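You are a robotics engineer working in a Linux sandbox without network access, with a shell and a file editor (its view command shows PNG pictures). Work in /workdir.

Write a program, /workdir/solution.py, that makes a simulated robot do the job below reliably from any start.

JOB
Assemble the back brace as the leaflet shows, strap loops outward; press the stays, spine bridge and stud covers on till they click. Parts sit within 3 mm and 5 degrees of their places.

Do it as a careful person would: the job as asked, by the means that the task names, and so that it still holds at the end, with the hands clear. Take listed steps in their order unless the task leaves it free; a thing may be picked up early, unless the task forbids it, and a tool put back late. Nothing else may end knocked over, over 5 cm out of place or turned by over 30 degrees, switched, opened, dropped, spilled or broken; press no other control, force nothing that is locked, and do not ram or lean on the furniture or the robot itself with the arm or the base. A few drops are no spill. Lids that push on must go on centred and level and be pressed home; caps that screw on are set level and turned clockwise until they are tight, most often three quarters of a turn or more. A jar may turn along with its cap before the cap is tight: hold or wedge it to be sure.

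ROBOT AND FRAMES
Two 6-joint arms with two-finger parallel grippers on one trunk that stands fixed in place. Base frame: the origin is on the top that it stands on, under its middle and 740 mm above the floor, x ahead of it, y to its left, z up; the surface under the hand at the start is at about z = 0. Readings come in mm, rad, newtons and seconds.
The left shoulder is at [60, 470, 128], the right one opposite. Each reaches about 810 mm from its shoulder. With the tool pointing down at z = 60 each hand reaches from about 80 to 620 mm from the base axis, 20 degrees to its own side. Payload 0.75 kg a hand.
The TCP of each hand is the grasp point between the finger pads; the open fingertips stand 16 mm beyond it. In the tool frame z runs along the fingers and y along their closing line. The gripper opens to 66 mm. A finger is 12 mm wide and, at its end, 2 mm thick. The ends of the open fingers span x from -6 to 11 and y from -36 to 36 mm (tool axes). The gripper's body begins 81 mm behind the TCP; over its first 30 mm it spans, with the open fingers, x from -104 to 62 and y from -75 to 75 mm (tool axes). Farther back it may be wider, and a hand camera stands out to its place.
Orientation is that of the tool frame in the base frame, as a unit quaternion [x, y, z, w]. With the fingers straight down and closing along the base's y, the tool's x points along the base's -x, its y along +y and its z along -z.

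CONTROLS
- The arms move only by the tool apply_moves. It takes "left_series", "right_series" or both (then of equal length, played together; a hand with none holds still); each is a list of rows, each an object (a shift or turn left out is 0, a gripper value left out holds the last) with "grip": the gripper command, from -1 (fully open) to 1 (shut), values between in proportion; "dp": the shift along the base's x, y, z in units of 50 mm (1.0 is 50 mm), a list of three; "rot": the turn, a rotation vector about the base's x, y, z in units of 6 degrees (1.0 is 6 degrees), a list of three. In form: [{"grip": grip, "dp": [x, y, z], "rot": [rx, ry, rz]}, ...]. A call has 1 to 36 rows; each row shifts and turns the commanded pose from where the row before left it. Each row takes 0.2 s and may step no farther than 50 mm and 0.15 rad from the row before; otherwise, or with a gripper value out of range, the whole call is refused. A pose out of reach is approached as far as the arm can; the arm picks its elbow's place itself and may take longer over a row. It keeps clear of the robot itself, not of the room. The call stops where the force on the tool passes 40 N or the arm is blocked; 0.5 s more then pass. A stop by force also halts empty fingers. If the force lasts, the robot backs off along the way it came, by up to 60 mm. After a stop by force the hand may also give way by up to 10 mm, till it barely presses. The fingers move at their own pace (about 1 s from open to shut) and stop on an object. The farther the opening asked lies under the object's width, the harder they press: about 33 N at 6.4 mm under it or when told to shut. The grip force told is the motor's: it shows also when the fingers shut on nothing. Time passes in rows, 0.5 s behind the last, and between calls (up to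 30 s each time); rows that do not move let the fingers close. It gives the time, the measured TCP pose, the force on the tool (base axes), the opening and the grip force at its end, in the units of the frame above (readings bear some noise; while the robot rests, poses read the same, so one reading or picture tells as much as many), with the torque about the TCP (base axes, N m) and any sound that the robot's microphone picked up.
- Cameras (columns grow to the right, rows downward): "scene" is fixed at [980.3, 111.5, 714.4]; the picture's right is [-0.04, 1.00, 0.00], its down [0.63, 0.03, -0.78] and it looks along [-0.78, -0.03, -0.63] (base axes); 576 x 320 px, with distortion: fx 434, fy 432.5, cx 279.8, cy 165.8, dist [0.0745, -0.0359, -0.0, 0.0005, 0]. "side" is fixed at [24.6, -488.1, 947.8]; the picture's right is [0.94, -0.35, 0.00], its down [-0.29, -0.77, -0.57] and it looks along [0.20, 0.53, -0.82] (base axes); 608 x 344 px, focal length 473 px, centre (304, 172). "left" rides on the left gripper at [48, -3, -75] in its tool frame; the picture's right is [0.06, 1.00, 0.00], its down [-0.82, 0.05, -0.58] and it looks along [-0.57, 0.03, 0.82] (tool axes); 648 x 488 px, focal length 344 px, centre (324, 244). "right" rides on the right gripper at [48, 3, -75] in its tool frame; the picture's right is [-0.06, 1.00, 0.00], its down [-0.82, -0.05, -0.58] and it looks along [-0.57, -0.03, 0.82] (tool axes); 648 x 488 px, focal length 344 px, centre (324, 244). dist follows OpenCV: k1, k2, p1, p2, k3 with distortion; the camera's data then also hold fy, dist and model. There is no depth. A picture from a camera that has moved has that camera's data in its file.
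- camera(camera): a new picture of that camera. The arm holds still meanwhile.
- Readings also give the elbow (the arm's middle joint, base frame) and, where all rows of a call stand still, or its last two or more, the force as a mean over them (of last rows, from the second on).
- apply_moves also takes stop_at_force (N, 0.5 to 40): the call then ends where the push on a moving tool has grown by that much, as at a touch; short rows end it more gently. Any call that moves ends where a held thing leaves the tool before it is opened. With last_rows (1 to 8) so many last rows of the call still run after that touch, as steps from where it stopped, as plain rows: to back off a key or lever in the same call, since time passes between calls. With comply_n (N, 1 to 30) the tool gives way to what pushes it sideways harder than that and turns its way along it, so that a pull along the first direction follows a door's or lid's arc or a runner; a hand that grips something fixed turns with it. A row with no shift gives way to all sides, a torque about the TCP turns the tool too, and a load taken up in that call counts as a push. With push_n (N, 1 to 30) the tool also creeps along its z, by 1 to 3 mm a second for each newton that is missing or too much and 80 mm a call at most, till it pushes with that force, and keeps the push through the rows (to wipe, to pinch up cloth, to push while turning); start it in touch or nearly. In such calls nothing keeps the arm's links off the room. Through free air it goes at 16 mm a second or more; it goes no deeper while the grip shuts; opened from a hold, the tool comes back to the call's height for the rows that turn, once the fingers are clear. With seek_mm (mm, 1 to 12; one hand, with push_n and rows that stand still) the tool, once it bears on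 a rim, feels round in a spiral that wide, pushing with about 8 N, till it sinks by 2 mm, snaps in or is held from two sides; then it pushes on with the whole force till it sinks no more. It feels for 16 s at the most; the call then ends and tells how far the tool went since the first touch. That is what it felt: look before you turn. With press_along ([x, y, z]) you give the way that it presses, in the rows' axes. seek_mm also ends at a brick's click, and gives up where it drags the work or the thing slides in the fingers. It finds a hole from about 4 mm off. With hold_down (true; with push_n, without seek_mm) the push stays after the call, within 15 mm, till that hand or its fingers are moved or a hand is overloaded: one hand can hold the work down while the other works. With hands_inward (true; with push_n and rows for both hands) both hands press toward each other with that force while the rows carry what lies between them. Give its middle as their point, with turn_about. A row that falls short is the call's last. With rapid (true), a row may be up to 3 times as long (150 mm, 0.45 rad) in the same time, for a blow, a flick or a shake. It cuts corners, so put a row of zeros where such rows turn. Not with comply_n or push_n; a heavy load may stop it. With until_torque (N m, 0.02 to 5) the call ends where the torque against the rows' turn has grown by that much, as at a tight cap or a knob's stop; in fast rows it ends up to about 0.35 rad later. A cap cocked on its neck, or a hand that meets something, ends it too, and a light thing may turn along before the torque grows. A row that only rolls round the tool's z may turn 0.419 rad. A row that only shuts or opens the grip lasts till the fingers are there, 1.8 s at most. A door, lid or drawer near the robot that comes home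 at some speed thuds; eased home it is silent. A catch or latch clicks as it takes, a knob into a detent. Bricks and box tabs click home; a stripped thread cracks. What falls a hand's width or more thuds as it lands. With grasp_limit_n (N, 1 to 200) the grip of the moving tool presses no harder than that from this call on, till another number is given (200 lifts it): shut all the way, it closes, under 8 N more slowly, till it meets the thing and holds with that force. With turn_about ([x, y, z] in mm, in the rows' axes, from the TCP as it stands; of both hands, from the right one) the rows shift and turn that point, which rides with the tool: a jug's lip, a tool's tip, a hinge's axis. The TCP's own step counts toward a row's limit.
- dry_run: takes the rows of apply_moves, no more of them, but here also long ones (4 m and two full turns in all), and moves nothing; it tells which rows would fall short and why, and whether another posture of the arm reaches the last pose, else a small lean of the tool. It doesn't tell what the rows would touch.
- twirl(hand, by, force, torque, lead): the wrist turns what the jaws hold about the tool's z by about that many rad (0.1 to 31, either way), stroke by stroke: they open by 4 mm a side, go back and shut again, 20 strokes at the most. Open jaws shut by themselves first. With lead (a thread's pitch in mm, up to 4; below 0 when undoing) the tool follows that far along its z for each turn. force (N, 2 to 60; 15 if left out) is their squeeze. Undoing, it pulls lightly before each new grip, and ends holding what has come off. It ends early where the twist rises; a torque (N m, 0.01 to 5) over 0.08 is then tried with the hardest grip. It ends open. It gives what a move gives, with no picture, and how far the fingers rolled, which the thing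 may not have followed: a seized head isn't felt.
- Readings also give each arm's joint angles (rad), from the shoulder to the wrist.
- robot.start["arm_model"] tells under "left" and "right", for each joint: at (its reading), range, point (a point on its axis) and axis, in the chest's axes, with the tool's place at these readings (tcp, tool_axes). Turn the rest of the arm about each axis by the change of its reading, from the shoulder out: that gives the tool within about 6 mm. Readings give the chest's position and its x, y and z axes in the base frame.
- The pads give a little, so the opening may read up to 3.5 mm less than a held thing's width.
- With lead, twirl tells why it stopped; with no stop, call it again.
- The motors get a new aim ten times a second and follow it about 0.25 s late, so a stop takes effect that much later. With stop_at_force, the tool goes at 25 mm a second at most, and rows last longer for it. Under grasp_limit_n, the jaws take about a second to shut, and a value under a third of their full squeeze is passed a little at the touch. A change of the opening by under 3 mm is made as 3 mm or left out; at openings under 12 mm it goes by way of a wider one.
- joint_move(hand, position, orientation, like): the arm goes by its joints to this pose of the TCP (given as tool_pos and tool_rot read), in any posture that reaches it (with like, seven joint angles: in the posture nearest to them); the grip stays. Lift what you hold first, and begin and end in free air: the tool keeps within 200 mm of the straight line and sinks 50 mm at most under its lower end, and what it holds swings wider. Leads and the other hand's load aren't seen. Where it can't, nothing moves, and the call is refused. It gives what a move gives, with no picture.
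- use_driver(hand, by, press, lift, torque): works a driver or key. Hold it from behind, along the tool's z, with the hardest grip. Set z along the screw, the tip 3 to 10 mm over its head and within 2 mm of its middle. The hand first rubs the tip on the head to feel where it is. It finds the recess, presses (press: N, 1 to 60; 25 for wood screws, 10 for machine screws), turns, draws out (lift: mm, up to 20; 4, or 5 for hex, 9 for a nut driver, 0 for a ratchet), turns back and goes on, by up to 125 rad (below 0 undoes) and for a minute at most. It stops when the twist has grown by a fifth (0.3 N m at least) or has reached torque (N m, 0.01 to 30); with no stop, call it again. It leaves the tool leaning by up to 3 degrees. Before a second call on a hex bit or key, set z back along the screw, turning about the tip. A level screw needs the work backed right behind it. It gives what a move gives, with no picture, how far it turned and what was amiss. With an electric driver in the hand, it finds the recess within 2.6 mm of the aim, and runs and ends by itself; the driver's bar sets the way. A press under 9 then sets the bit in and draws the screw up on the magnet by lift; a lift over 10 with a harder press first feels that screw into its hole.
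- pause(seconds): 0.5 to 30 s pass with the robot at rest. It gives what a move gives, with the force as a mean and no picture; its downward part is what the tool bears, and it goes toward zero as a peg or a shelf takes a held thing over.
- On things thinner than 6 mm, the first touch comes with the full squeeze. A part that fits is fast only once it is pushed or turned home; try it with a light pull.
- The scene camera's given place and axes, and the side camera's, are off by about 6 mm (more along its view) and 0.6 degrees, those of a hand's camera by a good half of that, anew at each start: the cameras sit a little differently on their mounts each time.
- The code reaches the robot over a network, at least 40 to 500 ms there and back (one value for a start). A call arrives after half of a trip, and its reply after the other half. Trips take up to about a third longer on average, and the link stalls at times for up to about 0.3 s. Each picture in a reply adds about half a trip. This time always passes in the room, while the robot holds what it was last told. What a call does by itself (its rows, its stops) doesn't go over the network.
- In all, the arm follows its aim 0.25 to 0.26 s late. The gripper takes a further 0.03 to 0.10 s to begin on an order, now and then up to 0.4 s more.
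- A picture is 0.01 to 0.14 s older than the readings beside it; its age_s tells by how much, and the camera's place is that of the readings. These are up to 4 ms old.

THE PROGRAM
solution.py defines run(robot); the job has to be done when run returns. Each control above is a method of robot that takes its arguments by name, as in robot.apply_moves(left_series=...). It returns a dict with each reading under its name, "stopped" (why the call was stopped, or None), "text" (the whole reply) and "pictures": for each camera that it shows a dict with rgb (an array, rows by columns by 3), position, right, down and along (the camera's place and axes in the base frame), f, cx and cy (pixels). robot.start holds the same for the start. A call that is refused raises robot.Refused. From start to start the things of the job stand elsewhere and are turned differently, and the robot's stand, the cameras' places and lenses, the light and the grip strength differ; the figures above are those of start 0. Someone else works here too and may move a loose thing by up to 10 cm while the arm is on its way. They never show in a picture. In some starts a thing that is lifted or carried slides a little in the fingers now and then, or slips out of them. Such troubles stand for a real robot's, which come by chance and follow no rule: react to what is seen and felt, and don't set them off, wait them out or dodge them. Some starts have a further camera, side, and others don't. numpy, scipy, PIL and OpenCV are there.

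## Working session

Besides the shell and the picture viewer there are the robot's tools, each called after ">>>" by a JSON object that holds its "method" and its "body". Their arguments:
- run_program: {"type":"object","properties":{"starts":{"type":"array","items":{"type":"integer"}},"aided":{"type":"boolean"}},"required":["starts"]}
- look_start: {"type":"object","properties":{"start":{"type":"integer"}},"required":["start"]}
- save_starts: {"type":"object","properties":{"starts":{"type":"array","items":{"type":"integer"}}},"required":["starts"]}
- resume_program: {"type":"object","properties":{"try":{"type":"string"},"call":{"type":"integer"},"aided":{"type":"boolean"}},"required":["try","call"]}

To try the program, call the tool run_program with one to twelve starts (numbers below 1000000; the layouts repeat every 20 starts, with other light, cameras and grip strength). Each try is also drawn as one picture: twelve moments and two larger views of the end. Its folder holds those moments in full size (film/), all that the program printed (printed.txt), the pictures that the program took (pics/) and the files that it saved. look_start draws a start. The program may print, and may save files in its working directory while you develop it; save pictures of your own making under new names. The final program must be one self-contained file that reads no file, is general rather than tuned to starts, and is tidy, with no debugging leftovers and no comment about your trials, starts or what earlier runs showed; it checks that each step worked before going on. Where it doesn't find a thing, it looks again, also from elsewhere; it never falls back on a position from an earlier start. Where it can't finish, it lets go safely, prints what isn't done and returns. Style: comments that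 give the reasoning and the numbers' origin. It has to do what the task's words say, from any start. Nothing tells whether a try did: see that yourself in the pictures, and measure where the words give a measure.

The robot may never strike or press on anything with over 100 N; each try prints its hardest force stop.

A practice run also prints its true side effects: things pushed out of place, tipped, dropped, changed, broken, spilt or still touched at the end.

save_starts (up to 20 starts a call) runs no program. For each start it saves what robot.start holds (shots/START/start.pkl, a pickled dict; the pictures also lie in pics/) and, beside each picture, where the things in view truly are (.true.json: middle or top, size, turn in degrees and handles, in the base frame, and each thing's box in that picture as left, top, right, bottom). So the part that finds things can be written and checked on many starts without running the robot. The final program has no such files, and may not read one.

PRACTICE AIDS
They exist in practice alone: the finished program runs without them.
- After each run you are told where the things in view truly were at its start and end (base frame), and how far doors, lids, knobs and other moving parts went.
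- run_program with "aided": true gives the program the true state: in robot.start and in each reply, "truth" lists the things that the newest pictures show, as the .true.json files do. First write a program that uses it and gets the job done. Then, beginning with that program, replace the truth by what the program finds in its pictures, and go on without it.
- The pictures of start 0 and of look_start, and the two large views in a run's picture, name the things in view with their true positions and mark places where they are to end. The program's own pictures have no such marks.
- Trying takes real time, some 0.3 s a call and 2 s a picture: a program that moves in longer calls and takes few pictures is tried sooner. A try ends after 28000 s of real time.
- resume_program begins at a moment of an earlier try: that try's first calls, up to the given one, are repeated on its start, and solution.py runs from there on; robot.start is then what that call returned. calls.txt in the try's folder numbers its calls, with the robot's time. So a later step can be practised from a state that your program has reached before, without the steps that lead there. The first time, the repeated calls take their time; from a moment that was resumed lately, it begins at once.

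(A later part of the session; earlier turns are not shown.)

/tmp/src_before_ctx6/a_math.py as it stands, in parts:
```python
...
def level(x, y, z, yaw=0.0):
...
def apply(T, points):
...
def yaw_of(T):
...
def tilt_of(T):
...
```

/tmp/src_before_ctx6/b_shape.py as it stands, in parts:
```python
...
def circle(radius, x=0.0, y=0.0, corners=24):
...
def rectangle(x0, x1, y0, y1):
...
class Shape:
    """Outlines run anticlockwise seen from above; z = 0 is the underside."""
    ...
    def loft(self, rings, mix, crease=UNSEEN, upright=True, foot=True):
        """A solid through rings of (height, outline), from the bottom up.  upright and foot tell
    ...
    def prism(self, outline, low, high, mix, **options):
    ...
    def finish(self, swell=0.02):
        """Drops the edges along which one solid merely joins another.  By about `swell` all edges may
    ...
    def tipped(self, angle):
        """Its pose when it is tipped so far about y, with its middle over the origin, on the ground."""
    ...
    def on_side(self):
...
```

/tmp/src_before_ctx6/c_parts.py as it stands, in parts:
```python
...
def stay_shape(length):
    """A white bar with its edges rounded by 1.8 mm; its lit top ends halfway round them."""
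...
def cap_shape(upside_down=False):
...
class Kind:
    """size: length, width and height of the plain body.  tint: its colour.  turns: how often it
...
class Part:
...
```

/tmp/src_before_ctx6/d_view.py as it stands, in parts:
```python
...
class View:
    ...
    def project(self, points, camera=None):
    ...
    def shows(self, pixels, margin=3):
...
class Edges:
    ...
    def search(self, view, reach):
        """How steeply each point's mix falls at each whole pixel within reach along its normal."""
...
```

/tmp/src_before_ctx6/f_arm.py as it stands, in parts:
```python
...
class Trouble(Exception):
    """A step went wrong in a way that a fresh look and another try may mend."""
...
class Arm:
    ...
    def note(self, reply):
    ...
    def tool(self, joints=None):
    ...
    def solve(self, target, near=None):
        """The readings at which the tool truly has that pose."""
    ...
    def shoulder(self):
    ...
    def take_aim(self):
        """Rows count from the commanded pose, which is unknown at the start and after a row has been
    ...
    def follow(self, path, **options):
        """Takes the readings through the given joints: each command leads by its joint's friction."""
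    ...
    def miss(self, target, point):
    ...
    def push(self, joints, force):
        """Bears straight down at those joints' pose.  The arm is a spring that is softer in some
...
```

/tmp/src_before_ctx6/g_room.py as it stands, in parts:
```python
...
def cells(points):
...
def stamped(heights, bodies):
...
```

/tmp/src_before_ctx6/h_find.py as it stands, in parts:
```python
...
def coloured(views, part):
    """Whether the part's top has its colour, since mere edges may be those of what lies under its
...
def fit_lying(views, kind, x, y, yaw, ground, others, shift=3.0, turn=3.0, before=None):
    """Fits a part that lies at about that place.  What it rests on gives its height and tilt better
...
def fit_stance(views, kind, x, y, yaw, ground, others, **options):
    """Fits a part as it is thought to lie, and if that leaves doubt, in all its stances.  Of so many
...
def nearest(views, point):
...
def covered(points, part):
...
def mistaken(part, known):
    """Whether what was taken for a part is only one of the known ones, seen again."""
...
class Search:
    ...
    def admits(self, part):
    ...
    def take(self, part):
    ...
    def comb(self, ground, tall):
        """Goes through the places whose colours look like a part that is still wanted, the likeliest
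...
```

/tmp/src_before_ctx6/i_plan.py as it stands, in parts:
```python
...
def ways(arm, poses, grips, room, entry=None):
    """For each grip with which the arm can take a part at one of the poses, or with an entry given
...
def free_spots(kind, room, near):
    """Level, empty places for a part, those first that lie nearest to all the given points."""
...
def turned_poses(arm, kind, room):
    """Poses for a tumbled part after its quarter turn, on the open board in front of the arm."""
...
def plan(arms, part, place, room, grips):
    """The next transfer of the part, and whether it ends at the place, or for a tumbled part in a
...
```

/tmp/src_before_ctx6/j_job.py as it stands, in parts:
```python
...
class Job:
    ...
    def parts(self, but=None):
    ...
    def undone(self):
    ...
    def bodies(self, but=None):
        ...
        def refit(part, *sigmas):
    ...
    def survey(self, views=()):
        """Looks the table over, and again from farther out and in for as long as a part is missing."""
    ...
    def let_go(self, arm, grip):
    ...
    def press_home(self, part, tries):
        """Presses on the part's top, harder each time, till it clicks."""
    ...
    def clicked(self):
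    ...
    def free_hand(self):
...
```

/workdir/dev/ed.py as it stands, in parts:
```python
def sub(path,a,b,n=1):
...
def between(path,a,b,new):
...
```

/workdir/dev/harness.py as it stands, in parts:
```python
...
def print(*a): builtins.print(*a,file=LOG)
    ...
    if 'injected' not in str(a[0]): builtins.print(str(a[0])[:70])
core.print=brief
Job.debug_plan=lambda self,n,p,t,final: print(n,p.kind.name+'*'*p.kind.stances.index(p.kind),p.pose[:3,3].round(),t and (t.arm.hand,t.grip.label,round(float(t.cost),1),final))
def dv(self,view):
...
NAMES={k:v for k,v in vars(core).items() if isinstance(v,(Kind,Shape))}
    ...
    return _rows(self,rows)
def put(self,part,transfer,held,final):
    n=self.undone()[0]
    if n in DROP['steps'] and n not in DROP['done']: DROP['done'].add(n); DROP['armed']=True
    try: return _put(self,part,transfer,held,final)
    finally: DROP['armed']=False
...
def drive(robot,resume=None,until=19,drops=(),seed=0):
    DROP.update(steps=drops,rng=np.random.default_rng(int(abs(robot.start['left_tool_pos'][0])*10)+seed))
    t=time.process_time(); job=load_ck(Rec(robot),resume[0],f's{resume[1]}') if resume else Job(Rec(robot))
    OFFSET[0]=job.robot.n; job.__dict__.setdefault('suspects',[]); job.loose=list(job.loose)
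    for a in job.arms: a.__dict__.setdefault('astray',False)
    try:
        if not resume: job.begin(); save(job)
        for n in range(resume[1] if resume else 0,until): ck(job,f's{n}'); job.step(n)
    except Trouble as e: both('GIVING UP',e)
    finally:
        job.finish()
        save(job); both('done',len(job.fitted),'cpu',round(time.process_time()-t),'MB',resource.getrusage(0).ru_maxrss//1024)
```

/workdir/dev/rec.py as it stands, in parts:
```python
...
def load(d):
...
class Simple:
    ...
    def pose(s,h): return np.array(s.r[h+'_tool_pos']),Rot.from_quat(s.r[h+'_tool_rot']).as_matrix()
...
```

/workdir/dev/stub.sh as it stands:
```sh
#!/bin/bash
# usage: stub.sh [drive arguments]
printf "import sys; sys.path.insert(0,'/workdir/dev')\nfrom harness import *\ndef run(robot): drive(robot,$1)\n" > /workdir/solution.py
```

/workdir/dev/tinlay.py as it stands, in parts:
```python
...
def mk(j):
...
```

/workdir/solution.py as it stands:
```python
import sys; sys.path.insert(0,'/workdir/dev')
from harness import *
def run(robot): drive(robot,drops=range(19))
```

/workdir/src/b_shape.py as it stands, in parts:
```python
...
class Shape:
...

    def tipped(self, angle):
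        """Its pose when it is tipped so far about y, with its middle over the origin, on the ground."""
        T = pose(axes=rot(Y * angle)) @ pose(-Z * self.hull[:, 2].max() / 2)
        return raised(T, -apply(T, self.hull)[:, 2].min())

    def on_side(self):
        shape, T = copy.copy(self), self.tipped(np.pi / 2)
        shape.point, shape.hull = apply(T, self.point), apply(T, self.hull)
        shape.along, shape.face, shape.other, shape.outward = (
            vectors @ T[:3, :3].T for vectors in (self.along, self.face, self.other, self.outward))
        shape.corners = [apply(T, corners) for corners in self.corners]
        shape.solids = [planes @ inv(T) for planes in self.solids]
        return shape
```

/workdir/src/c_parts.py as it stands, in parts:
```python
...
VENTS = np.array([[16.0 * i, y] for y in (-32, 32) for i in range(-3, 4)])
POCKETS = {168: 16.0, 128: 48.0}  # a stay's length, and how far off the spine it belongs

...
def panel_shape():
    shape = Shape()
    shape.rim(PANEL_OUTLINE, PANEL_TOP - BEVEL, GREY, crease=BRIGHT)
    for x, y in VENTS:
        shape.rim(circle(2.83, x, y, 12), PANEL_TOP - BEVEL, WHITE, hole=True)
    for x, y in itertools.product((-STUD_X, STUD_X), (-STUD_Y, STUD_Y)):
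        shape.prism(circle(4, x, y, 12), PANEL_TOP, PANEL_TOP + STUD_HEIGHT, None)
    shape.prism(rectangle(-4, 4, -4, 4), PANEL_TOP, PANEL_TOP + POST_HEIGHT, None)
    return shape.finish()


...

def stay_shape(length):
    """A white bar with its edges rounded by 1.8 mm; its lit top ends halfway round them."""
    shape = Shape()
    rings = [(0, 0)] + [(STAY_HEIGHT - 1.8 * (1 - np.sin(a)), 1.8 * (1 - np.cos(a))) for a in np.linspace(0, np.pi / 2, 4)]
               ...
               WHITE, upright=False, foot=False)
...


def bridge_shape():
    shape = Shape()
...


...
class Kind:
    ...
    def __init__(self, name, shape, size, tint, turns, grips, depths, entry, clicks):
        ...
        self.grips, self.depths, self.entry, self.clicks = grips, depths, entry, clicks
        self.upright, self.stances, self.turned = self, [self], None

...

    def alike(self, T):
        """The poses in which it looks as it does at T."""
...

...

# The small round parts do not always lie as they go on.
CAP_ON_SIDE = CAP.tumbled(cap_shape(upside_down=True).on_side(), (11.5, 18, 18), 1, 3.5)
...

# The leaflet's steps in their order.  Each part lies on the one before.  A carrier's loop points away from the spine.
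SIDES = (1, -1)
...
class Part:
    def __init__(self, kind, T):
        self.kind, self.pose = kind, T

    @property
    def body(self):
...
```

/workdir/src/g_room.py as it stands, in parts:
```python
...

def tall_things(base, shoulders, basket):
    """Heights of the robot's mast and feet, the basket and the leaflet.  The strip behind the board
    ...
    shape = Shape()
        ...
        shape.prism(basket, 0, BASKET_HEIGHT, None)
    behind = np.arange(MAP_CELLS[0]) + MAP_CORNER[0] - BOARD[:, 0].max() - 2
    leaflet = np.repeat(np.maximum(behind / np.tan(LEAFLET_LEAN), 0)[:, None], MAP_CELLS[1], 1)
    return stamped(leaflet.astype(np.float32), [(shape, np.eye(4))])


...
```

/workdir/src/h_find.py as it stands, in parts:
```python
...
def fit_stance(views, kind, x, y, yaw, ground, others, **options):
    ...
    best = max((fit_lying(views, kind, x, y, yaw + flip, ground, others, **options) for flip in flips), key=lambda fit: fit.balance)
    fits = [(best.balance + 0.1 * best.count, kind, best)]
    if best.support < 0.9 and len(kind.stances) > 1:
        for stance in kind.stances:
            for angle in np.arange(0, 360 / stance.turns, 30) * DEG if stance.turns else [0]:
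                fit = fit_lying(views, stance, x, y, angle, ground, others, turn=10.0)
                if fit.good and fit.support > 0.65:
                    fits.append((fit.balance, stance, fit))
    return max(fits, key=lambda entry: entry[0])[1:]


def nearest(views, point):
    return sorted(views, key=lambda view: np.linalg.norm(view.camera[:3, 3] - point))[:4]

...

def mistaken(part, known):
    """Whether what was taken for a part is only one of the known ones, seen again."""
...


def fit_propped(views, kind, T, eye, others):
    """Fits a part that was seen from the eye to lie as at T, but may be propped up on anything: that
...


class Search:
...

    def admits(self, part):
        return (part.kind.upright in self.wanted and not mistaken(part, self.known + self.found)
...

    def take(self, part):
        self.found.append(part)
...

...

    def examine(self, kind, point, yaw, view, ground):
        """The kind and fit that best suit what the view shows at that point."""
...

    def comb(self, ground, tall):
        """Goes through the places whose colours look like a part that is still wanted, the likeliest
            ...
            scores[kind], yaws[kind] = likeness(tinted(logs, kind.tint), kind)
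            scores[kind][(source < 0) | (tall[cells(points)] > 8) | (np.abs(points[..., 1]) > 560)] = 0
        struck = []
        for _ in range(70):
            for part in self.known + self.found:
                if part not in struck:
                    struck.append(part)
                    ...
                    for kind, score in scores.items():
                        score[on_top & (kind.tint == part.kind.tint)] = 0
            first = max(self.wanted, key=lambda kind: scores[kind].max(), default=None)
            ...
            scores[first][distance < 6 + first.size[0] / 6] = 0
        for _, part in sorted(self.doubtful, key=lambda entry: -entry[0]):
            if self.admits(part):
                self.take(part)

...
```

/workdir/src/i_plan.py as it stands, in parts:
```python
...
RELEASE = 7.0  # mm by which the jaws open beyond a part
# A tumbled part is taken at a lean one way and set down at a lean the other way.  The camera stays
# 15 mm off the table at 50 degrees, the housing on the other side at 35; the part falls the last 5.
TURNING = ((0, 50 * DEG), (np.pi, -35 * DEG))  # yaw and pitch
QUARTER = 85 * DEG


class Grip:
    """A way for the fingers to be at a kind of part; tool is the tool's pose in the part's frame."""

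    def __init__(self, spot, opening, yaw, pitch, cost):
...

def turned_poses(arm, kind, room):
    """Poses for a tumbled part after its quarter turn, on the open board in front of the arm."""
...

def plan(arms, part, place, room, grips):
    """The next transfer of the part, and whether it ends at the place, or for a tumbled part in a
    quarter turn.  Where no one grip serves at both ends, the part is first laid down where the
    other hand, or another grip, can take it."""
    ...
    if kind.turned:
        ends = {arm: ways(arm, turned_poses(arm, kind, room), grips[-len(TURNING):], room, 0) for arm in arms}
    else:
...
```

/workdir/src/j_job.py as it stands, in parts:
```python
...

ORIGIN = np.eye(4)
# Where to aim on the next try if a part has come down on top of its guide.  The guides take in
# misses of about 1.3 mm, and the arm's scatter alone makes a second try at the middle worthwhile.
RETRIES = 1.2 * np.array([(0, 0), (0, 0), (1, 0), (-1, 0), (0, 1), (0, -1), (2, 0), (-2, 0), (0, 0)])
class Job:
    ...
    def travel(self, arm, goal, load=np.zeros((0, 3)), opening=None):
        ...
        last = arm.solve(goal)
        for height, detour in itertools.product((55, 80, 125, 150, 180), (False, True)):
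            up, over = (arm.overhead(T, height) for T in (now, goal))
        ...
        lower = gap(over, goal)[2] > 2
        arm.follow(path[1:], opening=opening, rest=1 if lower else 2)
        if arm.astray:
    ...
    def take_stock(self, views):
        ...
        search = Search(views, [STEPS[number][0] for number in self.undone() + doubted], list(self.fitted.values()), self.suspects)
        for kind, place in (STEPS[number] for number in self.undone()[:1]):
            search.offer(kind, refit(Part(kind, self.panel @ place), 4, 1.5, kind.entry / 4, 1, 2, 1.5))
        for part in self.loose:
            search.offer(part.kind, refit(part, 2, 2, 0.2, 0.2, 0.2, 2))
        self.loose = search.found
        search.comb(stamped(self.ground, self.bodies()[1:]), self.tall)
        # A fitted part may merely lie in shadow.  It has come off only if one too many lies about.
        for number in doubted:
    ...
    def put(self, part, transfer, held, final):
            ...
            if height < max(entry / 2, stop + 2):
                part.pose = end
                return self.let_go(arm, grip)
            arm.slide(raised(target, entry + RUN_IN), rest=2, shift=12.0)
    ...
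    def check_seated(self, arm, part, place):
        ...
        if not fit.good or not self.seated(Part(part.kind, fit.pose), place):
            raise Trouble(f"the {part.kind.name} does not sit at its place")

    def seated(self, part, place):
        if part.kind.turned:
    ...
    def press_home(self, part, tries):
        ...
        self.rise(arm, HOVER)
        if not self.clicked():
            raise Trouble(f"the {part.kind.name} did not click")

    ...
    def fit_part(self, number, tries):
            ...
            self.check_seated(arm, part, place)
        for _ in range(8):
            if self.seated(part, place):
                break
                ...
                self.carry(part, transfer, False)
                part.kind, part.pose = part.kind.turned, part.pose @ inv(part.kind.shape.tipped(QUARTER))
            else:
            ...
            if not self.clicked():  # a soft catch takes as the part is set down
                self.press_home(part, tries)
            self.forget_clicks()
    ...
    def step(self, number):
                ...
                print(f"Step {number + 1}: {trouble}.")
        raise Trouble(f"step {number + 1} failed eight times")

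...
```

```bash
cd /workdir/dev; cat ed.py; cat > /tmp/e.py <<'EOF'
from ed import *
sub('b_shape','''    def tipped(self, angle):
        """Its pose when it is tipped so far about y, with its middle over the origin, on the ground."""
        T = pose(axes=rot(Y * angle)) @ pose(-Z * self.hull[:, 2].max() / 2)''','''    def tipped(self, turn):
        """Its pose when it is tipped by that rotation vector, with its middle over the origin, on the ground."""
        T = pose(axes=rot(turn)) @ pose(-Z * self.hull[:, 2].max() / 2)''')
sub('b_shape','self.tipped(np.pi / 2)','self.tipped(Y * np.pi / 2)')
between('c_parts','def stay_shape','def bridge_shape','''def stay_shape(length, width=14.0, height=STAY_HEIGHT):
    """A white bar with its edges rounded by 1.8 mm; its lit top ends halfway round them."""
    def outline(inset):
        return rectangle(inset - length / 2, length / 2 - inset, inset - width / 2, width / 2 - inset)

    shape = Shape()
    rings = [(height - 1.8 * (1 - np.sin(a)), outline(1.8 * (1 - np.cos(a)))) for a in np.linspace(0, np.pi / 2, 4)]
    shape.loft([(0, outline(0))] + rings, WHITE, upright=False, foot=False)
    shape.rim(outline(0.4), height - 0.6, UNSEEN, crease=BRIGHT)
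    return shape.finish(swell=0.3)


''')
between('c_parts','''        self.upright, self.stances, self.turned = self''','    def alike','''        self.upright, self.stances, self.turned, self.flipped = self, [self], None, None

    def tumbled(self, shape, size, turns, grips, depths, release):
        """The same part lying otherwise.  Set down in the pose `release`, it comes to lie at the
        origin as this kind does."""
        kind = Kind(self.name, shape, size, self.tint, turns, grips, depths, 0, False)
        kind.upright, kind.stances, kind.turned, kind.release = self.upright, self.stances, self, release
        return kind

    def add_quarter_turn(self, shape, size, turns, depth):
        """A small part that a quarter turn about y makes lie as this kind does."""
        self.stances.append(self.tumbled(shape, size, turns, self.grips, (depth,), shape.tipped(Y * QUARTER)))
        return self.stances[-1]

    def add_on_edge(self, shape):
        """A long part that stands on a narrow side.  Leaning by over 30 degrees, it falls flat."""
        length, width, height = self.size
        release = pose(Y * width / 3) @ shape.tipped(X * 42 * DEG)
        grips = [(x, height) for x, _ in self.grips]
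        self.stances.append(self.tumbled(shape, (length, height, width), 2, grips, (width - 5.5,), release))

    def add_upside_down(self):
        """A long part that has the same outline from below.  It is taken by one end, stood on the
        other and laid over like a page."""
        length, width, _ = self.size
        release = pose(-X * length / 2) @ self.shape.tipped(Y * QUARTER)
        self.flipped = self.tumbled(self.shape, self.size, 2, self.grips + [(16 - length / 2, width)], (1.5,), release)

''')
between('c_parts','# The small round parts do not','# The leaflet','''# Parts do not always lie as they go on, least of all after a fall.
CAP.add_quarter_turn(cap_shape(upside_down=True).on_side(), (11.5, 18, 18), 1, 3.5).add_quarter_turn(
    cap_shape(upside_down=True), CAP.size, 0, 2.0)
PULLEY.add_quarter_turn(PULLEY.shape.on_side(), (8, 22, 22), 2, 6.0)
for stay in (LONG_STAY, SHORT_STAY):
    stay.add_on_edge(stay_shape(stay.size[0], STAY_HEIGHT, 14))
    stay.add_upside_down()

''')
sub('c_parts','''POCKETS = {168''','''# A tumbled part is taken at a lean one way and set down at a lean the other way.  The camera stays
# 15 mm off the table at 50 degrees, the housing on the other side at 35; the part falls the last 5.
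TURNING = ((0, 50 * DEG), (np.pi, -35 * DEG))  # yaw and pitch
QUARTER = 85 * DEG
POCKETS = {168''')
between('i_plan','# A tumbled part is taken','\n\nclass Grip','')
between('i_plan','def turned_poses','def plan(','''def swing(kind, T, share):
    """How far the hand has gone that lays over a part standing on end at T, by that share of the way."""
    grip, foot = apply(T, [[kind.grips[-1][0], 0, kind.size[2] / 2], [kind.size[0] / 2, 0, kind.size[2] / 2]])
    # The fingertips reach 7 mm past the point about which the part turns between them.
    return (rot(T[:3, 1] * share * (np.pi - QUARTER)) - np.eye(3)) @ (grip - foot) + Z * 8 * share


def rightings(arm, kind, grips, room):
    """The ways to set a tumbled part down the right way up, on the open board in front of the arm."""
    if kind.upright.turns:
        spots, yaws = itertools.islice(free_spots(kind, room, [(-150, arm.side * 190)]), 0, 150, 5), (0, 180)
    else:
        spots, yaws = itertools.islice(free_spots(kind, room, [(-110, arm.side * 190)]), 0, 60, 12), range(0, 360, 15)
    poses = [spot @ level(0, 0, 0, yaw * DEG) @ kind.release for spot in spots for yaw in yaws]
    found = {}
    for grip in grips if tilt_of(kind.release) < 60 * DEG else grips[-len(TURNING):]:
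        usable = [T for T in poses if kind is not kind.upright.flipped or ways(arm, [pose(swing(kind, T, 1)) @ T], [grip], room, 0)]
        found.update(ways(arm, usable, [grip], room, 0))
    return found


''')
sub('i_plan','ways(arm, turned_poses(arm, kind, room), grips[-len(TURNING):], room, 0) for','rightings(arm, kind, grips, room) for')
sub('i_plan','''or for a tumbled part in a
    quarter turn.  Where''','''or for a tumbled part in a
    righting.  Where''')
# finding
sub('h_find','''    if best.support < 0.9 and len(kind.stances) > 1:
        for stance in kind.stances:
            for angle in np.arange(0, 360 / stance.turns, 30) * DEG if stance.turns else [0]:
                fit = fit_lying(views, stance, x, y, angle, ground, others, turn=10.0)
                if fit.good and fit.support > 0.65:
                    fits.append((fit.balance, stance, fit))
''','''    for stance in kind.stances:
        if kind.upright.turns:
            angles = [yaw] if stance.size != kind.size else []
        else:
            angles = [] if best.support > 0.9 else np.arange(0, 360 / stance.turns, 30) * DEG if stance.turns else [0]
        for angle in angles:
            fit = fit_lying(views, stance, x, y, angle, ground, others, turn=3.0 if kind.upright.turns else 10.0)
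            if fit.good and fit.support > 0.65:
                fits.append((fit.balance, stance, fit))
''')
between('h_find','def mistaken','def fit_propped','''def mistaken(part, known, clear):
    """Whether what was taken for a part is only one of the known ones, seen again.  That it lies on
    top of one of its colour is believed only of a clear fit."""
    return any(other.kind.tint == part.kind.tint and covered(part.pose[:3, 3], other)
               and part.pose[2, 3] < other.top + (-3 if clear else 1)
               and (not part.kind.upright.turns or abs(part.pose[:3, 0] @ other.pose[:3, 1]) < 0.25) for other in known)


def shows_inlay(view, part):
    """Whether a stay has the side with the metal strip, 7 mm wide, on top.  In a pocket the strip
    differs from its borders by over 21 levels somewhere along it, the plain underside by 10."""
    half = part.kind.size[0] / 2 - 10
    x, y = np.meshgrid(np.arange(-half, half), [-4.4, -2.4, 4.4, 2.4])
    pixels = view.project(apply(part.pose, np.stack([x, y, np.full_like(x, STAY_HEIGHT)], -1)))
    colours = view.colours(pixels) * view.shows(pixels).all(0)[:, None]
    left, right = (cv2.blur(colours[i + 1] - colours[i], (1, 9)) for i in (0, 2))
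    return (left * right).max() > 15 ** 2


''')
between('h_find','    def admits','    def take(','''    def admits(self, kind, fit):
        part = Part(kind, fit.pose)
        return (kind.upright in self.wanted and not mistaken(part, self.known + self.found, fit.quality > 0.7)
                and coloured(nearest(self.views, part.pose[:3, 3]), part))

''')
between('h_find','    def take(','    def examine','''    def take(self, kind, fit):
        self.found.append(Part(kind, fit.pose))
        self.wanted.remove(kind.upright)

    def offer(self, kind, fit, likely=True):
        """Takes a clear fit at once.  The others have to wait till nothing better has turned up."""
        if fit.good and self.admits(kind, fit):
            letdowns = sum(np.linalg.norm(spot - fit.pose[:3, 3]) < 12 for spot in self.suspects)
            if (likely or fit.balance > 200) and fit.quality > 0.6 and not letdowns:
                self.take(kind, fit)
            else:
                self.doubtful.append((max(fit.balance, 1) / 2 ** letdowns, kind, fit))

''')
sub('h_find','''        for _, part in sorted(self.doubtful, key=lambda entry: -entry[0]):
            if self.admits(part):
                self.take(part)''','''        for _, kind, fit in sorted(self.doubtful, key=lambda entry: -entry[0]):
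            if self.admits(kind, fit):
                self.take(kind, fit)''')
sub('h_find','score[on_top & (kind.tint == part.kind.tint)] = 0','score[on_top & (kind.tint == part.kind.tint)] *= 0.45')
sub('h_find','''            for part in self.known + self.found:
                if part not in struck:''','''            for part in self.known + self.found:  # another may lie on it, but that is looked into last
                if part not in struck:''')
sub('h_find','def comb(self, ground, tall):','def comb(self, ground, barred):')
sub('h_find','(tall[cells(points)] > 8)','barred[cells(points)]')
sub('j_job','''        search.comb(stamped(self.ground, self.bodies()[1:]), self.tall)''','''        # The arms' feet have bright rims, and what lay so close to one would be out of reach anyway.
        feet = [(drum(*arm.shoulder()[:2], 150, 100), ORIGIN) for arm in self.arms]
        search.comb(stamped(self.ground, self.bodies()[1:]), stamped(self.tall, feet) > 8)''')
sub('g_room','''def tall_things(''','''def drum(x, y, radius, height):
    shape = Shape()
    shape.prism(circle(radius, x, y), 0, height, None)
    return shape


def tall_things(''')
between('g_room','''    shape = Shape()
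    for centre, drums''','    behind = ','''    shapes = [drum(*apply(base, centre)[:2], *size) for centre, sizes in
              [((0, 0, 0), MAST)] + [(shoulder, ARM_FOOT) for shoulder in shoulders] for size in sizes]
    if basket is not None:
        shapes.append(Shape())
        shapes[-1].prism(basket, 0, BASKET_HEIGHT, None)
''')
sub('g_room','[(shape, np.eye(4))])','[(shape, np.eye(4)) for shape in shapes])')
# the job
sub('j_job','(55, 80, 125, 150, 180)','(55, 80, 125, 150, 180, 220)')
sub('j_job','''        arm.follow(path[1:], opening=opening, rest=1 if lower else 2)''','''        arm.follow(path[1:], opening=opening, rest=1 if lower else 2, shift=CARRYING if len(load) else ROW_SHIFT)''')
sub('j_job','''ORIGIN = np.eye(4)
''','''ORIGIN = np.eye(4)
CARRYING = 14.0  # mm a row; a part that falls out at this pace does not roll far
''')
sub('j_job','''                part.pose = end
                return self.let_go(arm, grip)''','''                if kind is kind.upright.flipped and tilt_of(end) > 60 * DEG:
                    self.lay_over(arm, kind, end)
                part.pose = end
                return self.let_go(arm, grip)''')
sub('j_job','''    def put(self''','''    def lay_over(self, arm, kind, T):
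        """Takes the top of a standing part along an arc to the ground, bearing on it lightly so that
        its foot stays where it is and it turns between the pads."""
        start, joints = arm.tool(), arm.joints
        for share in np.linspace(0, 1, 13):
            joints = arm.solve(pose(swing(kind, T, share)) @ start, joints)
            arm.push(joints, 5)
            self.debug_say(arm, "swung", arm.miss(pose(swing(kind, T, share)) @ start, TIP))  #DEBUG

    def put(self''')
sub('j_job','part.pose @ inv(part.kind.shape.tipped(QUARTER))','part.pose @ inv(part.kind.release)')
sub('j_job','''            raise Trouble(f"the {part.kind.name} does not sit at its place")
''','''            raise Trouble(f"the {part.kind.name} does not sit at its place")
        part.plain = bool(part.kind.flipped) and not shows_inlay(view, Part(part.kind, fit.pose))
''')
sub('j_job','''        if not self.clicked():
            raise Trouble(f"the {part.kind.name} did not click")''','''        if not self.clicked() and part.plain:
            part.kind = part.kind.flipped
            raise Trouble(f"the {part.kind.name} did not click, and shows its underside")
        if not self.clicked():
            raise Trouble(f"the {part.kind.name} did not click")''')
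sub('c_parts','''        self.kind, self.pose = kind, T
''','''        self.kind, self.pose = kind, T
        self.plain = False  # whether it was last seen without the inlay that a stay has on top
''')
sub('j_job','''        for kind, place in (STEPS[number] for number in self.undone()[:1]):
            search.offer(kind, refit(Part(kind, self.panel @ place), 4, 1.5, kind.entry / 4, 1, 2, 1.5))
        for part in self.loose:
            search.offer(part.kind, refit(part, 2, 2, 0.2, 0.2, 0.2, 2))
''','''        for part in self.loose:
            search.offer(part.kind, refit(part, 2, 2, 0.2, 0.2, 0.2, 2))
        for kind, place in (STEPS[number] for number in self.undone()[:1]):
            search.offer(kind, refit(Part(kind, self.panel @ place), 4, 1.5, kind.entry / 4, 1, 2, 1.5))
''')
sub('j_job','range(8):\n            try','range(TRIES):\n            try')
sub('j_job','failed eight times','failed {TRIES} times')
sub('j_job','''CARRYING = ''','''TRIES = 12  # for each step
CARRYING = ''')
sub('j_job','''                self.press_home(part, tries)''','''                self.press_home(part, tries)''')
EOF
python /tmp/e.py; sed -i "s/'\*'\*p.kind.stances.index(p.kind)/star(p.kind)/g" harness.py; sed -i "s/^core.print=brief/core.print=brief\ndef star(k): return '*'*k.stances.index(k) if k in k.stances else '^'/" harness.py; grep -n "NAMES" harness.py; cat rec.py; grep -rn "CAP_ON_SIDE\|CAP_UPSIDE\|PULLEY_ON_EDGE" ../src | head
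```

```text
def sub(path,a,b,n=1):
    path='/workdir/src/'+path+'.py' if '/' not in path else path
    s=open(path).read(); assert a in s,(path,a); open(path,'w').write(s.replace(a,b) if n==0 else s.replace(a,b,n))
def between(path,a,b,new):
    path='/workdir/src/'+path+'.py' if '/' not in path else path
    s=open(path).read(); i=s.index(a); j=s.index(b,i) if b else len(s); open(path,'w').write(s[:i]+new+s[j:])
31:NAMES={k:v for k,v in vars(core).items() if isinstance(v,(Kind,Shape))}
32:Rec.shapes={id(v):(v,k) for k,v in NAMES.items()}
41:    return restore(robot,glob.glob(f'/workdir/runs/{run}/ck_*_{name}.pkl')[0],NAMES)
import pickle, numpy as np
from scipy.spatial.transform import Rotation as Rot
class Rec:
    """records every call (without pixels) to log.pkl"""
    def __init__(s,robot):
        s._r=robot; s.start=robot.start; s.Refused=robot.Refused; s._f=open('log.pkl','wb'); s.n=0
        s._put('start',{},robot.start)
    def _put(s,name,kw,r):
        r=dict(r); r['pictures']={c:{k:v for k,v in p.items() if k!='rgb'} for c,p in r.get('pictures',{}).items()}
        pickle.dump((name,kw,r),s._f); s._f.flush()
    def __getattr__(s,name):
        f=getattr(s._r,name)
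        def call(**kw):
            s.n+=1
            r=f(**kw); s._put(name,kw,r); return r
        return call
def load(d):
    out=[]; f=open(d+'/log.pkl','rb')
    while True:
        try: out.append(pickle.load(f))
        except (EOFError,pickle.UnpicklingError): return out
DOWN=np.array([[-1.,0,0],[0,1,0],[0,0,-1]])
def ori(yaw=0,pitch=0,roll=0):
    return Rot.from_euler('ZYX',[yaw,-pitch,roll],degrees=True).as_matrix()@DOWN
class Simple:
    def __init__(s,robot):
        s.robot=Rec(robot); s.r=robot.start
        s.cmd={h:s.pose(h) for h in('left','right')}; s.yaw={'left':[0,0,0],'right':[0,0,0]}
    def pose(s,h): return np.array(s.r[h+'_tool_pos']),Rot.from_quat(s.r[h+'_tool_rot']).as_matrix()
    def go(s,h,p,ypr=None,grip=None,step=30,**kw):
        p0,R0=s.cmd[h]; y0=np.array(s.yaw[h],float); y1=y0 if ypr is None else np.array(ypr,float)
        d=np.array(p)-p0
        n=int(max(1,np.ceil(np.linalg.norm(d)/step),np.ceil(np.linalg.norm(y1-y0)/7)))
        rows=[]
        for i in range(n):
            R=ori(*(y0+(y1-y0)*(i+1)/n)); w=Rot.from_matrix(R@R0.T).as_rotvec(); R0=R
            rows.append({'dp':list(d/n/50),'rot':list(w/np.radians(6))})
            if grip is not None: rows[-1]['grip']=grip
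        s.r=s.robot.apply_moves(**{h+'_series':rows},**kw); s.cmd[h]=(np.array(p,float),R0); s.yaw[h]=y1
        if s.r['stopped']: print('STOP',s.r['stopped'])
        return s.r
    def grip(s,h,g):
        s.r=s.robot.apply_moves(**{h+'_series':[{'grip':g}]}); return s.r
    def pic(s,h): return s.robot.camera(camera=h)['pictures'][h]
class _P(pickle.Pickler):
    def persistent_id(s,o):
        if isinstance(o,Rec): return 'robot'
        if o is Rec.shapes.get(id(o),(None,))[0] and o is not None: return Rec.shapes[id(o)][1]
Rec.shapes={}
def checkpoint(robot,name,state):
    import gzip
    with gzip.open(f'ck_{robot.n:04d}_{name}.pkl','wb',1) as f: _P(f).dump(state)
def restore(robot,path,names={}):
    class U(pickle.Unpickler):
        def persistent_load(s,p): return robot if p=='robot' else names[p]
    robot.n=int(path.split('ck_')[1][:4])
    import gzip
    return U(gzip.open(path,'rb')).load()
../src/c_parts.py:162:CAP_ON_SIDE = CAP.tumbled(cap_shape(upside_down=True).on_side(), (11.5, 18, 18), 1, 3.5)
../src/c_parts.py:163:CAP_UPSIDE_DOWN = CAP_ON_SIDE.tumbled(cap_shape(upside_down=True), CAP.size, 0, 2.0)
../src/c_parts.py:164:PULLEY_ON_EDGE = PULLEY.tumbled(PULLEY.shape.on_side(), (8, 22, 22), 2, 6.0)Traceback (most recent call last):
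  File "/tmp/e.py", line 1, in <module>
    from ed import *
ModuleNotFoundError: No module named 'ed'
```

```bash
cd /workdir/dev; PYTHONPATH=. python /tmp/e.py; python - <<'EOF'
from ed import *
sub('/workdir/dev/harness.py',"Rec.shapes=","""NAMES.pop('stay',None)
NAMES.update(CAP_ON_SIDE=CAP.stances[1],CAP_UPSIDE_DOWN=CAP.stances[2],PULLEY_ON_EDGE=PULLEY.stances[1])
for _n,_k in list(NAMES.items()):
    if isinstance(_k,Kind) and _k.upright.turns:
        if _k.flipped: NAMES[_n+'^']=_k.flipped
        for _i,_s in enumerate(_k.stances[1:]): NAMES[_n+'*'*(_i+1)]=_s
Rec.shapes=""")
sub('/workdir/dev/harness.py',"    for a in job.arms: a.__dict__","    for p in job.parts(): p.__dict__.setdefault('plain',False)\n    for a in job.arms: a.__dict__")
EOF
grep -n "stances.index" harness.py; cd ..; for a in "031_start15 1 39" "031_start15 1 49" "031_start13 0 25" "031_start16 3 125" "031_start16 3 147"; do python dev/tstock.py $a | cut -c1-250 | tail -12; done
```

```text
12:def star(k): return '*'*k.stances.index(k) if k in k.stances else '^'
    long stay [  0. 102.] 1.18 392 0.41 0.04 [ -3. 102.  17.] 0 73
    long stay [ 94. 232.] 1.13 155 0.32 0.02 [ 84. 240.  24.] 0 0
    long stay [  -6. -380.] 1.02 264 0.58 0.15 [  -9. -380.    8.] 0 42
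    long stay [ 94. 320.] 1.02 102 0.54 0.06 [ 86. 323.  23.] 0 4
    long stay [30. 28.] 1.0 380 1.0 1.0 [27. 16. 20.] 176 0
   stock 18 of 18 [('ltay', 27, 16, 20, 0)]
6 s
[('long stay', array([26., 16., 25.]), -94.0, 0), ('long stay', array([ 1., 15., 17.]), -90.0, 0)]
    long stay [  -8. -380.] 1.3 144 0.83 0.24 [  -9. -382.   16.] 1 4
    long stay [28. 28.] 1.21 470 0.98 0.75 [27. 17. 20.] 176 0
   stock 18 of 18 [('ltay', 27, 17, 20, 0)]
5 s
[('long stay', array([26., 16., 25.]), -94.0, 0), ('long stay', array([ 1., 15., 17.]), -90.0, 0)]
    long stay [ 28. 278.] 1.7 106 0.94 0.89 [ 23. 278.  20.] 0 3
    long stay [ -2. 102.] 1.23 298 0.49 0.01 [ -3. 102.  16.] 0 67
    long stay [  -2. -102.] 1.15 384 0.39 0.09 [  -4. -110.   13.] 0 0
    long stay [ 94. 230.] 1.07 87 0.72 0.27 [ 84. 236.  25.] 0 4
    long stay [114. 276.] 1.05 136 0.49 0.14 [103. 279.  23.] 0 1
    long stay [  -6. -402.] 1.03 145 0.8 0.31 [  -1. -403.    0.] 0 0
    long stay [28. 70.] 1.01 320 0.97 0.96 [25. 71. 12.] 179 0
   stock 19 of 19 [('pley', -237, -296, 0, 0), ('pley', -247, -115, 0, 0), ('pley', -149, -177, 9, 0), ('pley', -212, 46, 0, 0), ('sdge', -155, 0, 16, 0), ('sver', -120, 251, 9, 0), ('sver', -124, 131, 9, 0), ('pley', -209, -163, -1, 0), ('sver', -16
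6 s
[('pulley carrier', array([   5., -196.,   21.]), 82.0, 4), ('long stay', array([25., 70., 20.]), 24.0, 90)]
    short stay [126.  16.] 0.76 80 0.98 1.0 [128.  17.   8.] 90 49
    short stay [ 96. 320.] 0.75 159 0.4 0.04 [ 94. 320.   9.] 93 0
    short stay [90. 50.] 0.75 143 0.45 0.16 [92. 50. 18.] 101 18
    short stay [ 104. -134.] 0.74 236 0.4 0.01 [ 112. -133.    9.] 90 0
    short stay [-200. -304.] 0.74 147 0.43 0.01 [-203. -302.    0.] 90 0
    short stay [ -4. 266.] 0.74 235 0.55 0.17 [ -2. 262.   9.] 88 0
    short stay [-88. -16.] 0.73 349 0.5 0.02 [-87. -18.  17.] 90 42
    short stay [-186.  404.] 0.73 162 0.35 0.02 [-190.  400.    0.] 1 0
    short stay [130. 282.] 0.72 168 0.18 0.06 [137. 283.   0.] 90 0
   stock 16 of 16 [('stay*', -218, 66, -1, 0)]
27 s
[('pulley carrier', array([ -17., -180.,   23.]), -93.0, 5), ('lace pulley', array([-205.,  -73.,    8.]), 12.0, 27), ('short stay', array([-218.,   66.,    7.]), 175.0, 90), ('long stay', array([ 0., 16., 17.]), -90.0, 0), ('long stay', array([  0.,
    pulley [-262.  -12.] 10.8 61 0.93 0.92 [-270.   -6.   -0.] 0 0
    short stay [  10. -380.] 2.33 141 0.53 0.2 [  11. -378.   14.] 1 4
    short stay [-220.   64.] 1.72 136 0.95 0.83 [-219.   67.    3.] 84 27
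   stock 16 of 16 [('stay', -219, 67, 3, 27)]
5 s
[('pulley carrier', array([ -17., -180.,   23.]), -93.0, 5), ('lace pulley', array([-205.,  -73.,    8.]), 12.0, 27), ('short stay', array([-221.,   66.,    7.]), 175.0, 90), ('long stay', array([ 0., 16., 17.]), -90.0, 0), ('long stay', array([  0.,
```

```bash
cd /workdir; cat > /tmp/t.py <<'EOF'
import sys; sys.path.insert(0,'/workdir/dev')
from tinlay import *
C=pickle.load(open('/tmp/staycases.pkl','rb')); out=[]
G=stamped(np.zeros(MAP_CELLS,np.float32),[(JIG,ORIGIN),(PANEL,ORIGIN)])
K={k.name:k for k in (LONG_STAY,SHORT_STAY,BRIDGE,CARRIER,PULLEY,COVER,CAP)}
for n,(run,i,what,name,T,j) in enumerate(C):
    if what!='lying': continue
    v=mk(j); T0=[f[2] for f in j['fits'] if f[0]=='lying'][0]
    others=[(PANEL,ORIGIN)]+[(K[a].shape,b) for a,b in j['bodies'] if np.linalg.norm(b[:3,3]-T0[:3,3])>0.5]
    for reach in (0.8,2.5):
        kind,fit=fit_stance([v],K[name],*T0[:2,3],yaw_of(T0),stamped(G,others[1:]),others,shift=reach,turn=reach*.75,before=T0)
        if fit.quality>0.8: break
    if kind.turned or n>=150 or fit.quality<0.8: print(n,run,i,star(kind),fit.count,round(fit.support,2),round(fit.weakest,2),fit.pose[:3,3].round(),round(tilt_of(fit.pose)/DEG))
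EOF
python /tmp/t.py
```

```text
3 023_start1 29  184 0.96 0.02 [-258.   12.   -0.] 0
19 023_start3 43  86 0.9 0.01 [-21.  15.  14.] 0
53 027_start11 33  141 0.88 0.66 [ 26. 233.  17.] 0
69 029_start11 33  139 0.88 0.7 [ 25. 233.  17.] 0
124 030_start9 80  153 0.85 0.6 [ 24. 277.  17.] 0
150 031_start13 35 * 104 1.0 1.0 [24. 70. 13.] 0
151 031_start13 46 * 74 1.0 1.0 [25. 70. 13.] 0
152 031_start13 57 * 80 1.0 1.0 [25. 69. 13.] 0
153 031_start13 68  96 0.96 0.65 [23. 67. 13.] 0
154 031_start13 79 * 63 1.0 1.0 [26. 68. 13.] 0
155 031_start13 90 * 119 1.0 1.0 [25. 66. 13.] 0
156 031_start13 101 * 119 1.0 1.0 [26. 65. 13.] 0
157 031_start15 24  169 0.99 1.0 [ 24. 365.  17.] 0
158 031_start15 35  164 0.99 1.0 [ 24. 277.  17.] 0
160 031_start15 38  138 1.0 1.0 [ 63. 145.  20.] 10
161 031_start15 89  85 0.61 0.0 [90. 12. 20.] 0
162 031_start15 200  64 0.69 0.15 [90. 12. 20.] 0
163 031_start16 24  171 1.0 1.0 [ 24. 365.  17.] 0
164 031_start16 45  177 0.92 0.22 [ 55. 290.  15.] 9
165 031_start16 56  117 0.97 0.86 [ 57. 290.  16.] 9
167 031_start16 59  165 1.0 1.0 [ 27. 273.  15.] 1
168 031_start16 70  87 1.0 1.0 [-73. 143.  17.] 15
170 031_start16 73  147 1.0 1.0 [ 25. 321.  17.] 0
171 031_start16 84  96 1.0 1.0 [ 25. 233.  17.] 0
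172 031_start16 86  145 0.99 1.0 [-281.   59.    0.] 0
174 031_start16 99  151 1.0 1.0 [ 2. 49. 15.] 3
176 031_start16 103  145 1.0 1.0 [ 47. 219.  17.] 0
177 031_start16 124 * 126 1.0 1.0 [-219.   65.    0.] 0
178 031_start16 135 * 74 1.0 1.0 [-218.   65.   -0.] 0
179 031_start16 146  67 0.94 0.73 [-222.   70.    0.] 0
180 031_start16 157 * 72 1.0 1.0 [-221.   65.   -0.] 0
181 031_start16 168 * 92 0.98 1.0 [-221.   66.   -0.] 0
182 031_start16 179 * 81 1.0 1.0 [-221.   65.    0.] 0
183 031_start16 190 * 131 1.0 1.0 [-221.   65.    0.] 0
```

```bash
cd /workdir/dev; python - <<'EOF'
from ed import *
sub('h_find','fits = [(best.balance + 0.1 * best.count, kind, best)]','fits = [((best.balance + 0.1 * best.count) * best.quality, kind, best)]')
sub('h_find','fits.append((fit.balance, stance, fit))','fits.append((fit.balance * fit.quality, stance, fit))')
sub('/workdir/dev/harness.py',"    try:\n        if not resume:","""    try:
        if resume and len(resume)>2:  # from any call of that step on
            job.robot.n=OFFSET[0]=resume[2]
            for a in job.arms: a.note(robot.start); a.take_aim()
            job.busy=min(job.arms,key=lambda a:abs(a.tool()[1,3])+3*a.tool()[2,3]); job.free_hand(); job.survey()
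        if not resume:""")
EOF
python /tmp/t.py | sed -n 1,30p | awk '{printf "%s | ", $0} END {print ""}' | cut -c1-1800; cd ..; grep -n "injected\|held thing" runs/031_start1[236]/log.txt | head -3; python dev/calls.py 031_start12 240 250 | cut -c1-160;  python dev/calls.py 031_start13 62 72 | cut -c1-160
```

```text
3 023_start1 29  184 0.96 0.02 [-258.   12.   -0.] 0 | 19 023_start3 43  86 0.9 0.01 [-21.  15.  14.] 0 | 53 027_start11 33  141 0.88 0.66 [ 26. 233.  17.] 0 | 69 029_start11 33  139 0.88 0.7 [ 25. 233.  17.] 0 | 124 030_start9 80  153 0.85 0.6 [ 24. 277.  17.] 0 | 150 031_start13 35 * 104 1.0 1.0 [24. 70. 13.] 0 | 151 031_start13 46 * 74 1.0 1.0 [25. 70. 13.] 0 | 152 031_start13 57 * 80 1.0 1.0 [25. 69. 13.] 0 | 153 031_start13 68 * 95 1.0 1.0 [24. 68. 13.] 0 | 154 031_start13 79 * 63 1.0 1.0 [26. 68. 13.] 0 | 155 031_start13 90 * 119 1.0 1.0 [25. 66. 13.] 0 | 156 031_start13 101 * 119 1.0 1.0 [26. 65. 13.] 0 | 157 031_start15 24  169 0.99 1.0 [ 24. 365.  17.] 0 | 158 031_start15 35  164 0.99 1.0 [ 24. 277.  17.] 0 | 160 031_start15 38  138 1.0 1.0 [ 63. 145.  20.] 10 | 161 031_start15 89  85 0.61 0.0 [90. 12. 20.] 0 | 162 031_start15 200 * 58 0.76 0.34 [90. 14. 20.] 10 | 163 031_start16 24  171 1.0 1.0 [ 24. 365.  17.] 0 | 164 031_start16 45  177 0.92 0.22 [ 55. 290.  15.] 9 | 165 031_start16 56  117 0.97 0.86 [ 57. 290.  16.] 9 | 167 031_start16 59  165 1.0 1.0 [ 27. 273.  15.] 1 | 168 031_start16 70  87 1.0 1.0 [-73. 143.  17.] 15 | 170 031_start16 73  147 1.0 1.0 [ 25. 321.  17.] 0 | 171 031_start16 84  96 1.0 1.0 [ 25. 233.  17.] 0 | 172 031_start16 86  145 0.99 1.0 [-281.   59.    0.] 0 | 174 031_start16 99  151 1.0 1.0 [ 2. 49. 15.] 3 | 176 031_start16 103  145 1.0 1.0 [ 47. 219.  17.] 0 | 177 031_start16 124 * 126 1.0 1.0 [-219.   65.    0.] 0 |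 178 031_start16 135 * 74 1.0 1.0 [-218.   65.   -0.] 0 | 179 031_start16 146 * 63 1.0 1.0 [-220.   65.   -0.] 0 | 
runs/031_start12/log.txt:6:Step 1: the left arm was stopped: stopped in row 4 (left hand): the held thing left the tool; the commanded pose is now the measured one.
runs/031_start12/log.txt:22:Step 2: the left arm was stopped: stopped in row 4 (left hand): the held thing left the tool; the commanded pose is now the measured one.
runs/031_start12/log.txt:38:Step 3: the left arm was stopped: injected.
240 l 3 [ 0.6  0.2 -2.1] [409.  380.6  43.1] F [0.8, -0.1, 1.8] [0.25  0.222 0.    1.934 0.002 1.058 0.204] 26.5   
241 l 3 [-0.1  0.  -2.4] [409.6 380.2  40.8] F [-0.1, 0.4, 2.0] [0.251 0.227 0.    1.934 0.002 1.051 0.204] 26.5   
242 l 3 [-0.4  0.1 -2.4] [409.7 380.3  39.1] F [0.3, -0.6, 2.2] [0.251 0.229 0.    1.937 0.002 1.044 0.204] 26.5   
243 l 3 [-0.5  0.1 -3.2] [409.1 380.6  35.9] F [0.3, 0.1, 1.8] [0.251 0.234 0.    1.943 0.002 1.033 0.204] 26.5   
244 l 1 [0. 0. 0.] [408.8 380.5  35.6] F [0.6, 1.2, 4.4] [0.251 0.234 0.    1.943 0.002 1.033 0.204] 12.8   
245 l 4 [ 5.9 -0.1 46.7] [409.3 380.1  70.4] F [0.1, -0.3, -1.9] [0.251 0.176 0.    1.894 0.002 1.141 0.204] 12.8   
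246 l 6 [   8.8 -178.6    2.4] [420.9 204.1  78. ] F [-4.3, 3.3, -0.6] [0.63  0.419 0.    1.492 0.009 1.286 0.581] 21.8   
247 l 1 [0. 0. 0.] [421.8 204.2  78.2] F [-4.0, 2.3, 0.8] [0.632 0.426 0.    1.482 0.007 1.297 0.583] 0.0   
248 l 3 [ 0.  0. 30.] [421.6 204.2  97.6] F [0.1, -0.2, -3.5] [0.63  0.421 0.    1.424 0.007 1.381 0.583] 0.0   
249 l 0 [0. 0. 0.] [421.3 204.3  98.1] F [0.1, -0.5, -0.5] [0.632 0.419 0.    1.424 0.007 1.384 0.583] 0.0   
250 l 2 [-0.3  0.1  0.5] [421.3 204.3  98.2] F [-0.2, -0.6, -0.4] [0.632 0.419 0.    1.424 0.007 1.384 0.583] 0.0   
62 l 5 [ -5.9   1.  -18.1] [385.9 421.4  44.1] F [0.2, 0.6, 3.1] [ 0.197  0.103  0.     2.1   -0.098  0.956  0.096] 26.0   
63 l 3 [ 2.3  1.1 -2.1] [386.1 421.9  39.2] F [-2.0, 1.2, 1.1] [ 0.197  0.117  0.     2.1   -0.101  0.949  0.096] 26.0   
64 l 3 [ 1.3 -1.3 -1.6] [386.  421.4  36.6] F [-3.3, 1.5, 0.6] [ 0.197  0.126  0.     2.1   -0.101  0.946  0.101] 26.0   
65 l 3 [ 1.6  0.8 -1.6] [386.8 420.9  34.8] F [-4.3, 0.1, 0.5] [ 0.197  0.131  0.     2.1   -0.099  0.942  0.096] 26.0   
66 l 1 [0. 0. 0.] [386.6 421.4  34.1] F [-4.3, 1.3, 0.2] [ 0.197  0.134  0.     2.098 -0.103  0.942  0.098] 12.9   
67 l 4 [-0.3  1.1 40.5] [385.8 421.9  68.7] F [0.1, 0.4, -2.8] [ 0.199  0.07   0.     2.047 -0.098  1.066  0.093] 12.9   
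68 l 13 [ -29.6 -357.8   -3.9] [361.3  68.7  67.9] F [-4.3, 5.7, -0.8] [ 0.956  0.593  0.     1.236 -0.079  1.342  0.843] 21.8   
69 l 1 [0. 0. 0.] [360.7  67.9  67.9] F [-1.7, 3.3, 1.3] [ 0.956  0.593  0.     1.234 -0.075  1.34   0.845] 0.0   
70 l 3 [ 0.  0. 30.] [361.3  67.1  88.3] F [-0.4, 0.6, -2.7] [ 0.958  0.595  0.     1.164 -0.073  1.431  0.845] 0.0   
71 l 0 [0. 0. 0.] [362.   66.5  87.9] F [0.6, -1.7, 0.7] [ 0.958  0.593  0.     1.166 -0.073  1.424  0.845] 0.0   
72 l 2 [ 0.7 -0.6 -0.4] [361.4  67.1  88.1] F [-2.2, 3.9, 0.5] [ 0.958  0.595  0.     1.164 -0.073  1.429  0.845] 0.0   
```

```bash
cd /workdir; dev/stub.sh "resume=('031_start13',0,72),until=1"
```

```text
(no output)
```

>>> {"method": "resume_program", "body": {"try": "031_start13", "call": 72, "aided": true}}

```text
start 13: the program ran to its end; ended at 416 s after 134 calls; force stops 0; side effects: none; picture: runs/032_start13/film.png
truly, at the start (base frame, mm): pulley carrier middle [385.0, -141.0, 21.0], turned 82.0 degrees; lace pulley middle [189.0, -204.0, 13.0], turned -45.0 degrees; lace pulley middle [168.0, 101.0, 4.0], turned 163.0 degrees; lace pulley middle [144.0, -241.0, 4.0], turned 125.0 degrees; pulley cover middle [405.0, -215.0, 24.0], turned -90.0 degrees; pulley carrier middle [405.0, 222.0, 24.0], turned -90.0 degrees; lace pulley middle [171.0, -108.0, 4.0], turned -150.0 degrees; lace pulley middle [231.0, -122.0, 13.0], turned -5.0 degrees; lace pulley middle [133.0, -60.0, 4.0], turned 41.0 degrees; pulley cover middle [323.0, -302.0, 16.0], turned -102.0 degrees; short stay middle [405.0, 376.0, 21.0], turned -90.0 degrees; long stay middle [405.0, 420.0, 21.0], turned -90.0 degrees; long stay middle [405.0, 332.0, 21.0], turned -90.0 degrees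; short stay middle [405.0, 288.0, 21.0], turned -90.0 degrees; stud cover middle [213.0, 327.0, 15.0], turned -19.0 degrees; stud cover middle [145.0, 209.0, 6.0], turned -40.0 degrees
truly, at the end (base frame, mm): pulley carrier middle [385.0, -141.0, 21.0], turned 82.0 degrees; lace pulley middle [189.0, -204.0, 13.0], turned -45.0 degrees; lace pulley middle [168.0, 101.0, 4.0], turned 163.0 degrees; lace pulley middle [144.0, -241.0, 4.0], turned 125.0 degrees; pulley cover middle [405.0, -215.0, 24.0], turned -90.0 degrees; pulley carrier middle [405.0, 222.0, 24.0], turned -90.0 degrees; lace pulley middle [171.0, -108.0, 4.0], turned -150.0 degrees; lace pulley middle [231.0, -122.0, 13.0], turned -5.0 degrees; lace pulley middle [133.0, -60.0, 4.0], turned 41.0 degrees; pulley cover middle [323.0, -302.0, 16.0], turned -102.0 degrees; short stay middle [405.0, 376.0, 21.0], turned -90.0 degrees; long stay middle [381.0, 71.0, 17.0], turned -90.0 degrees; long stay middle [405.0, 332.0, 21.0], turned -90.0 degrees; short stay middle [405.0, 288.0, 21.0], turned -90.0 degrees; stud cover middle [213.0, 327.0, 15.0], turned -19.0 degrees; stud cover middle [145.0, 209.0, 6.0], turned -40.0 degrees
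Not fitted: long stay (step 2), short stay (step 3), short stay (step 
done 1 cpu 12 MB 240
```

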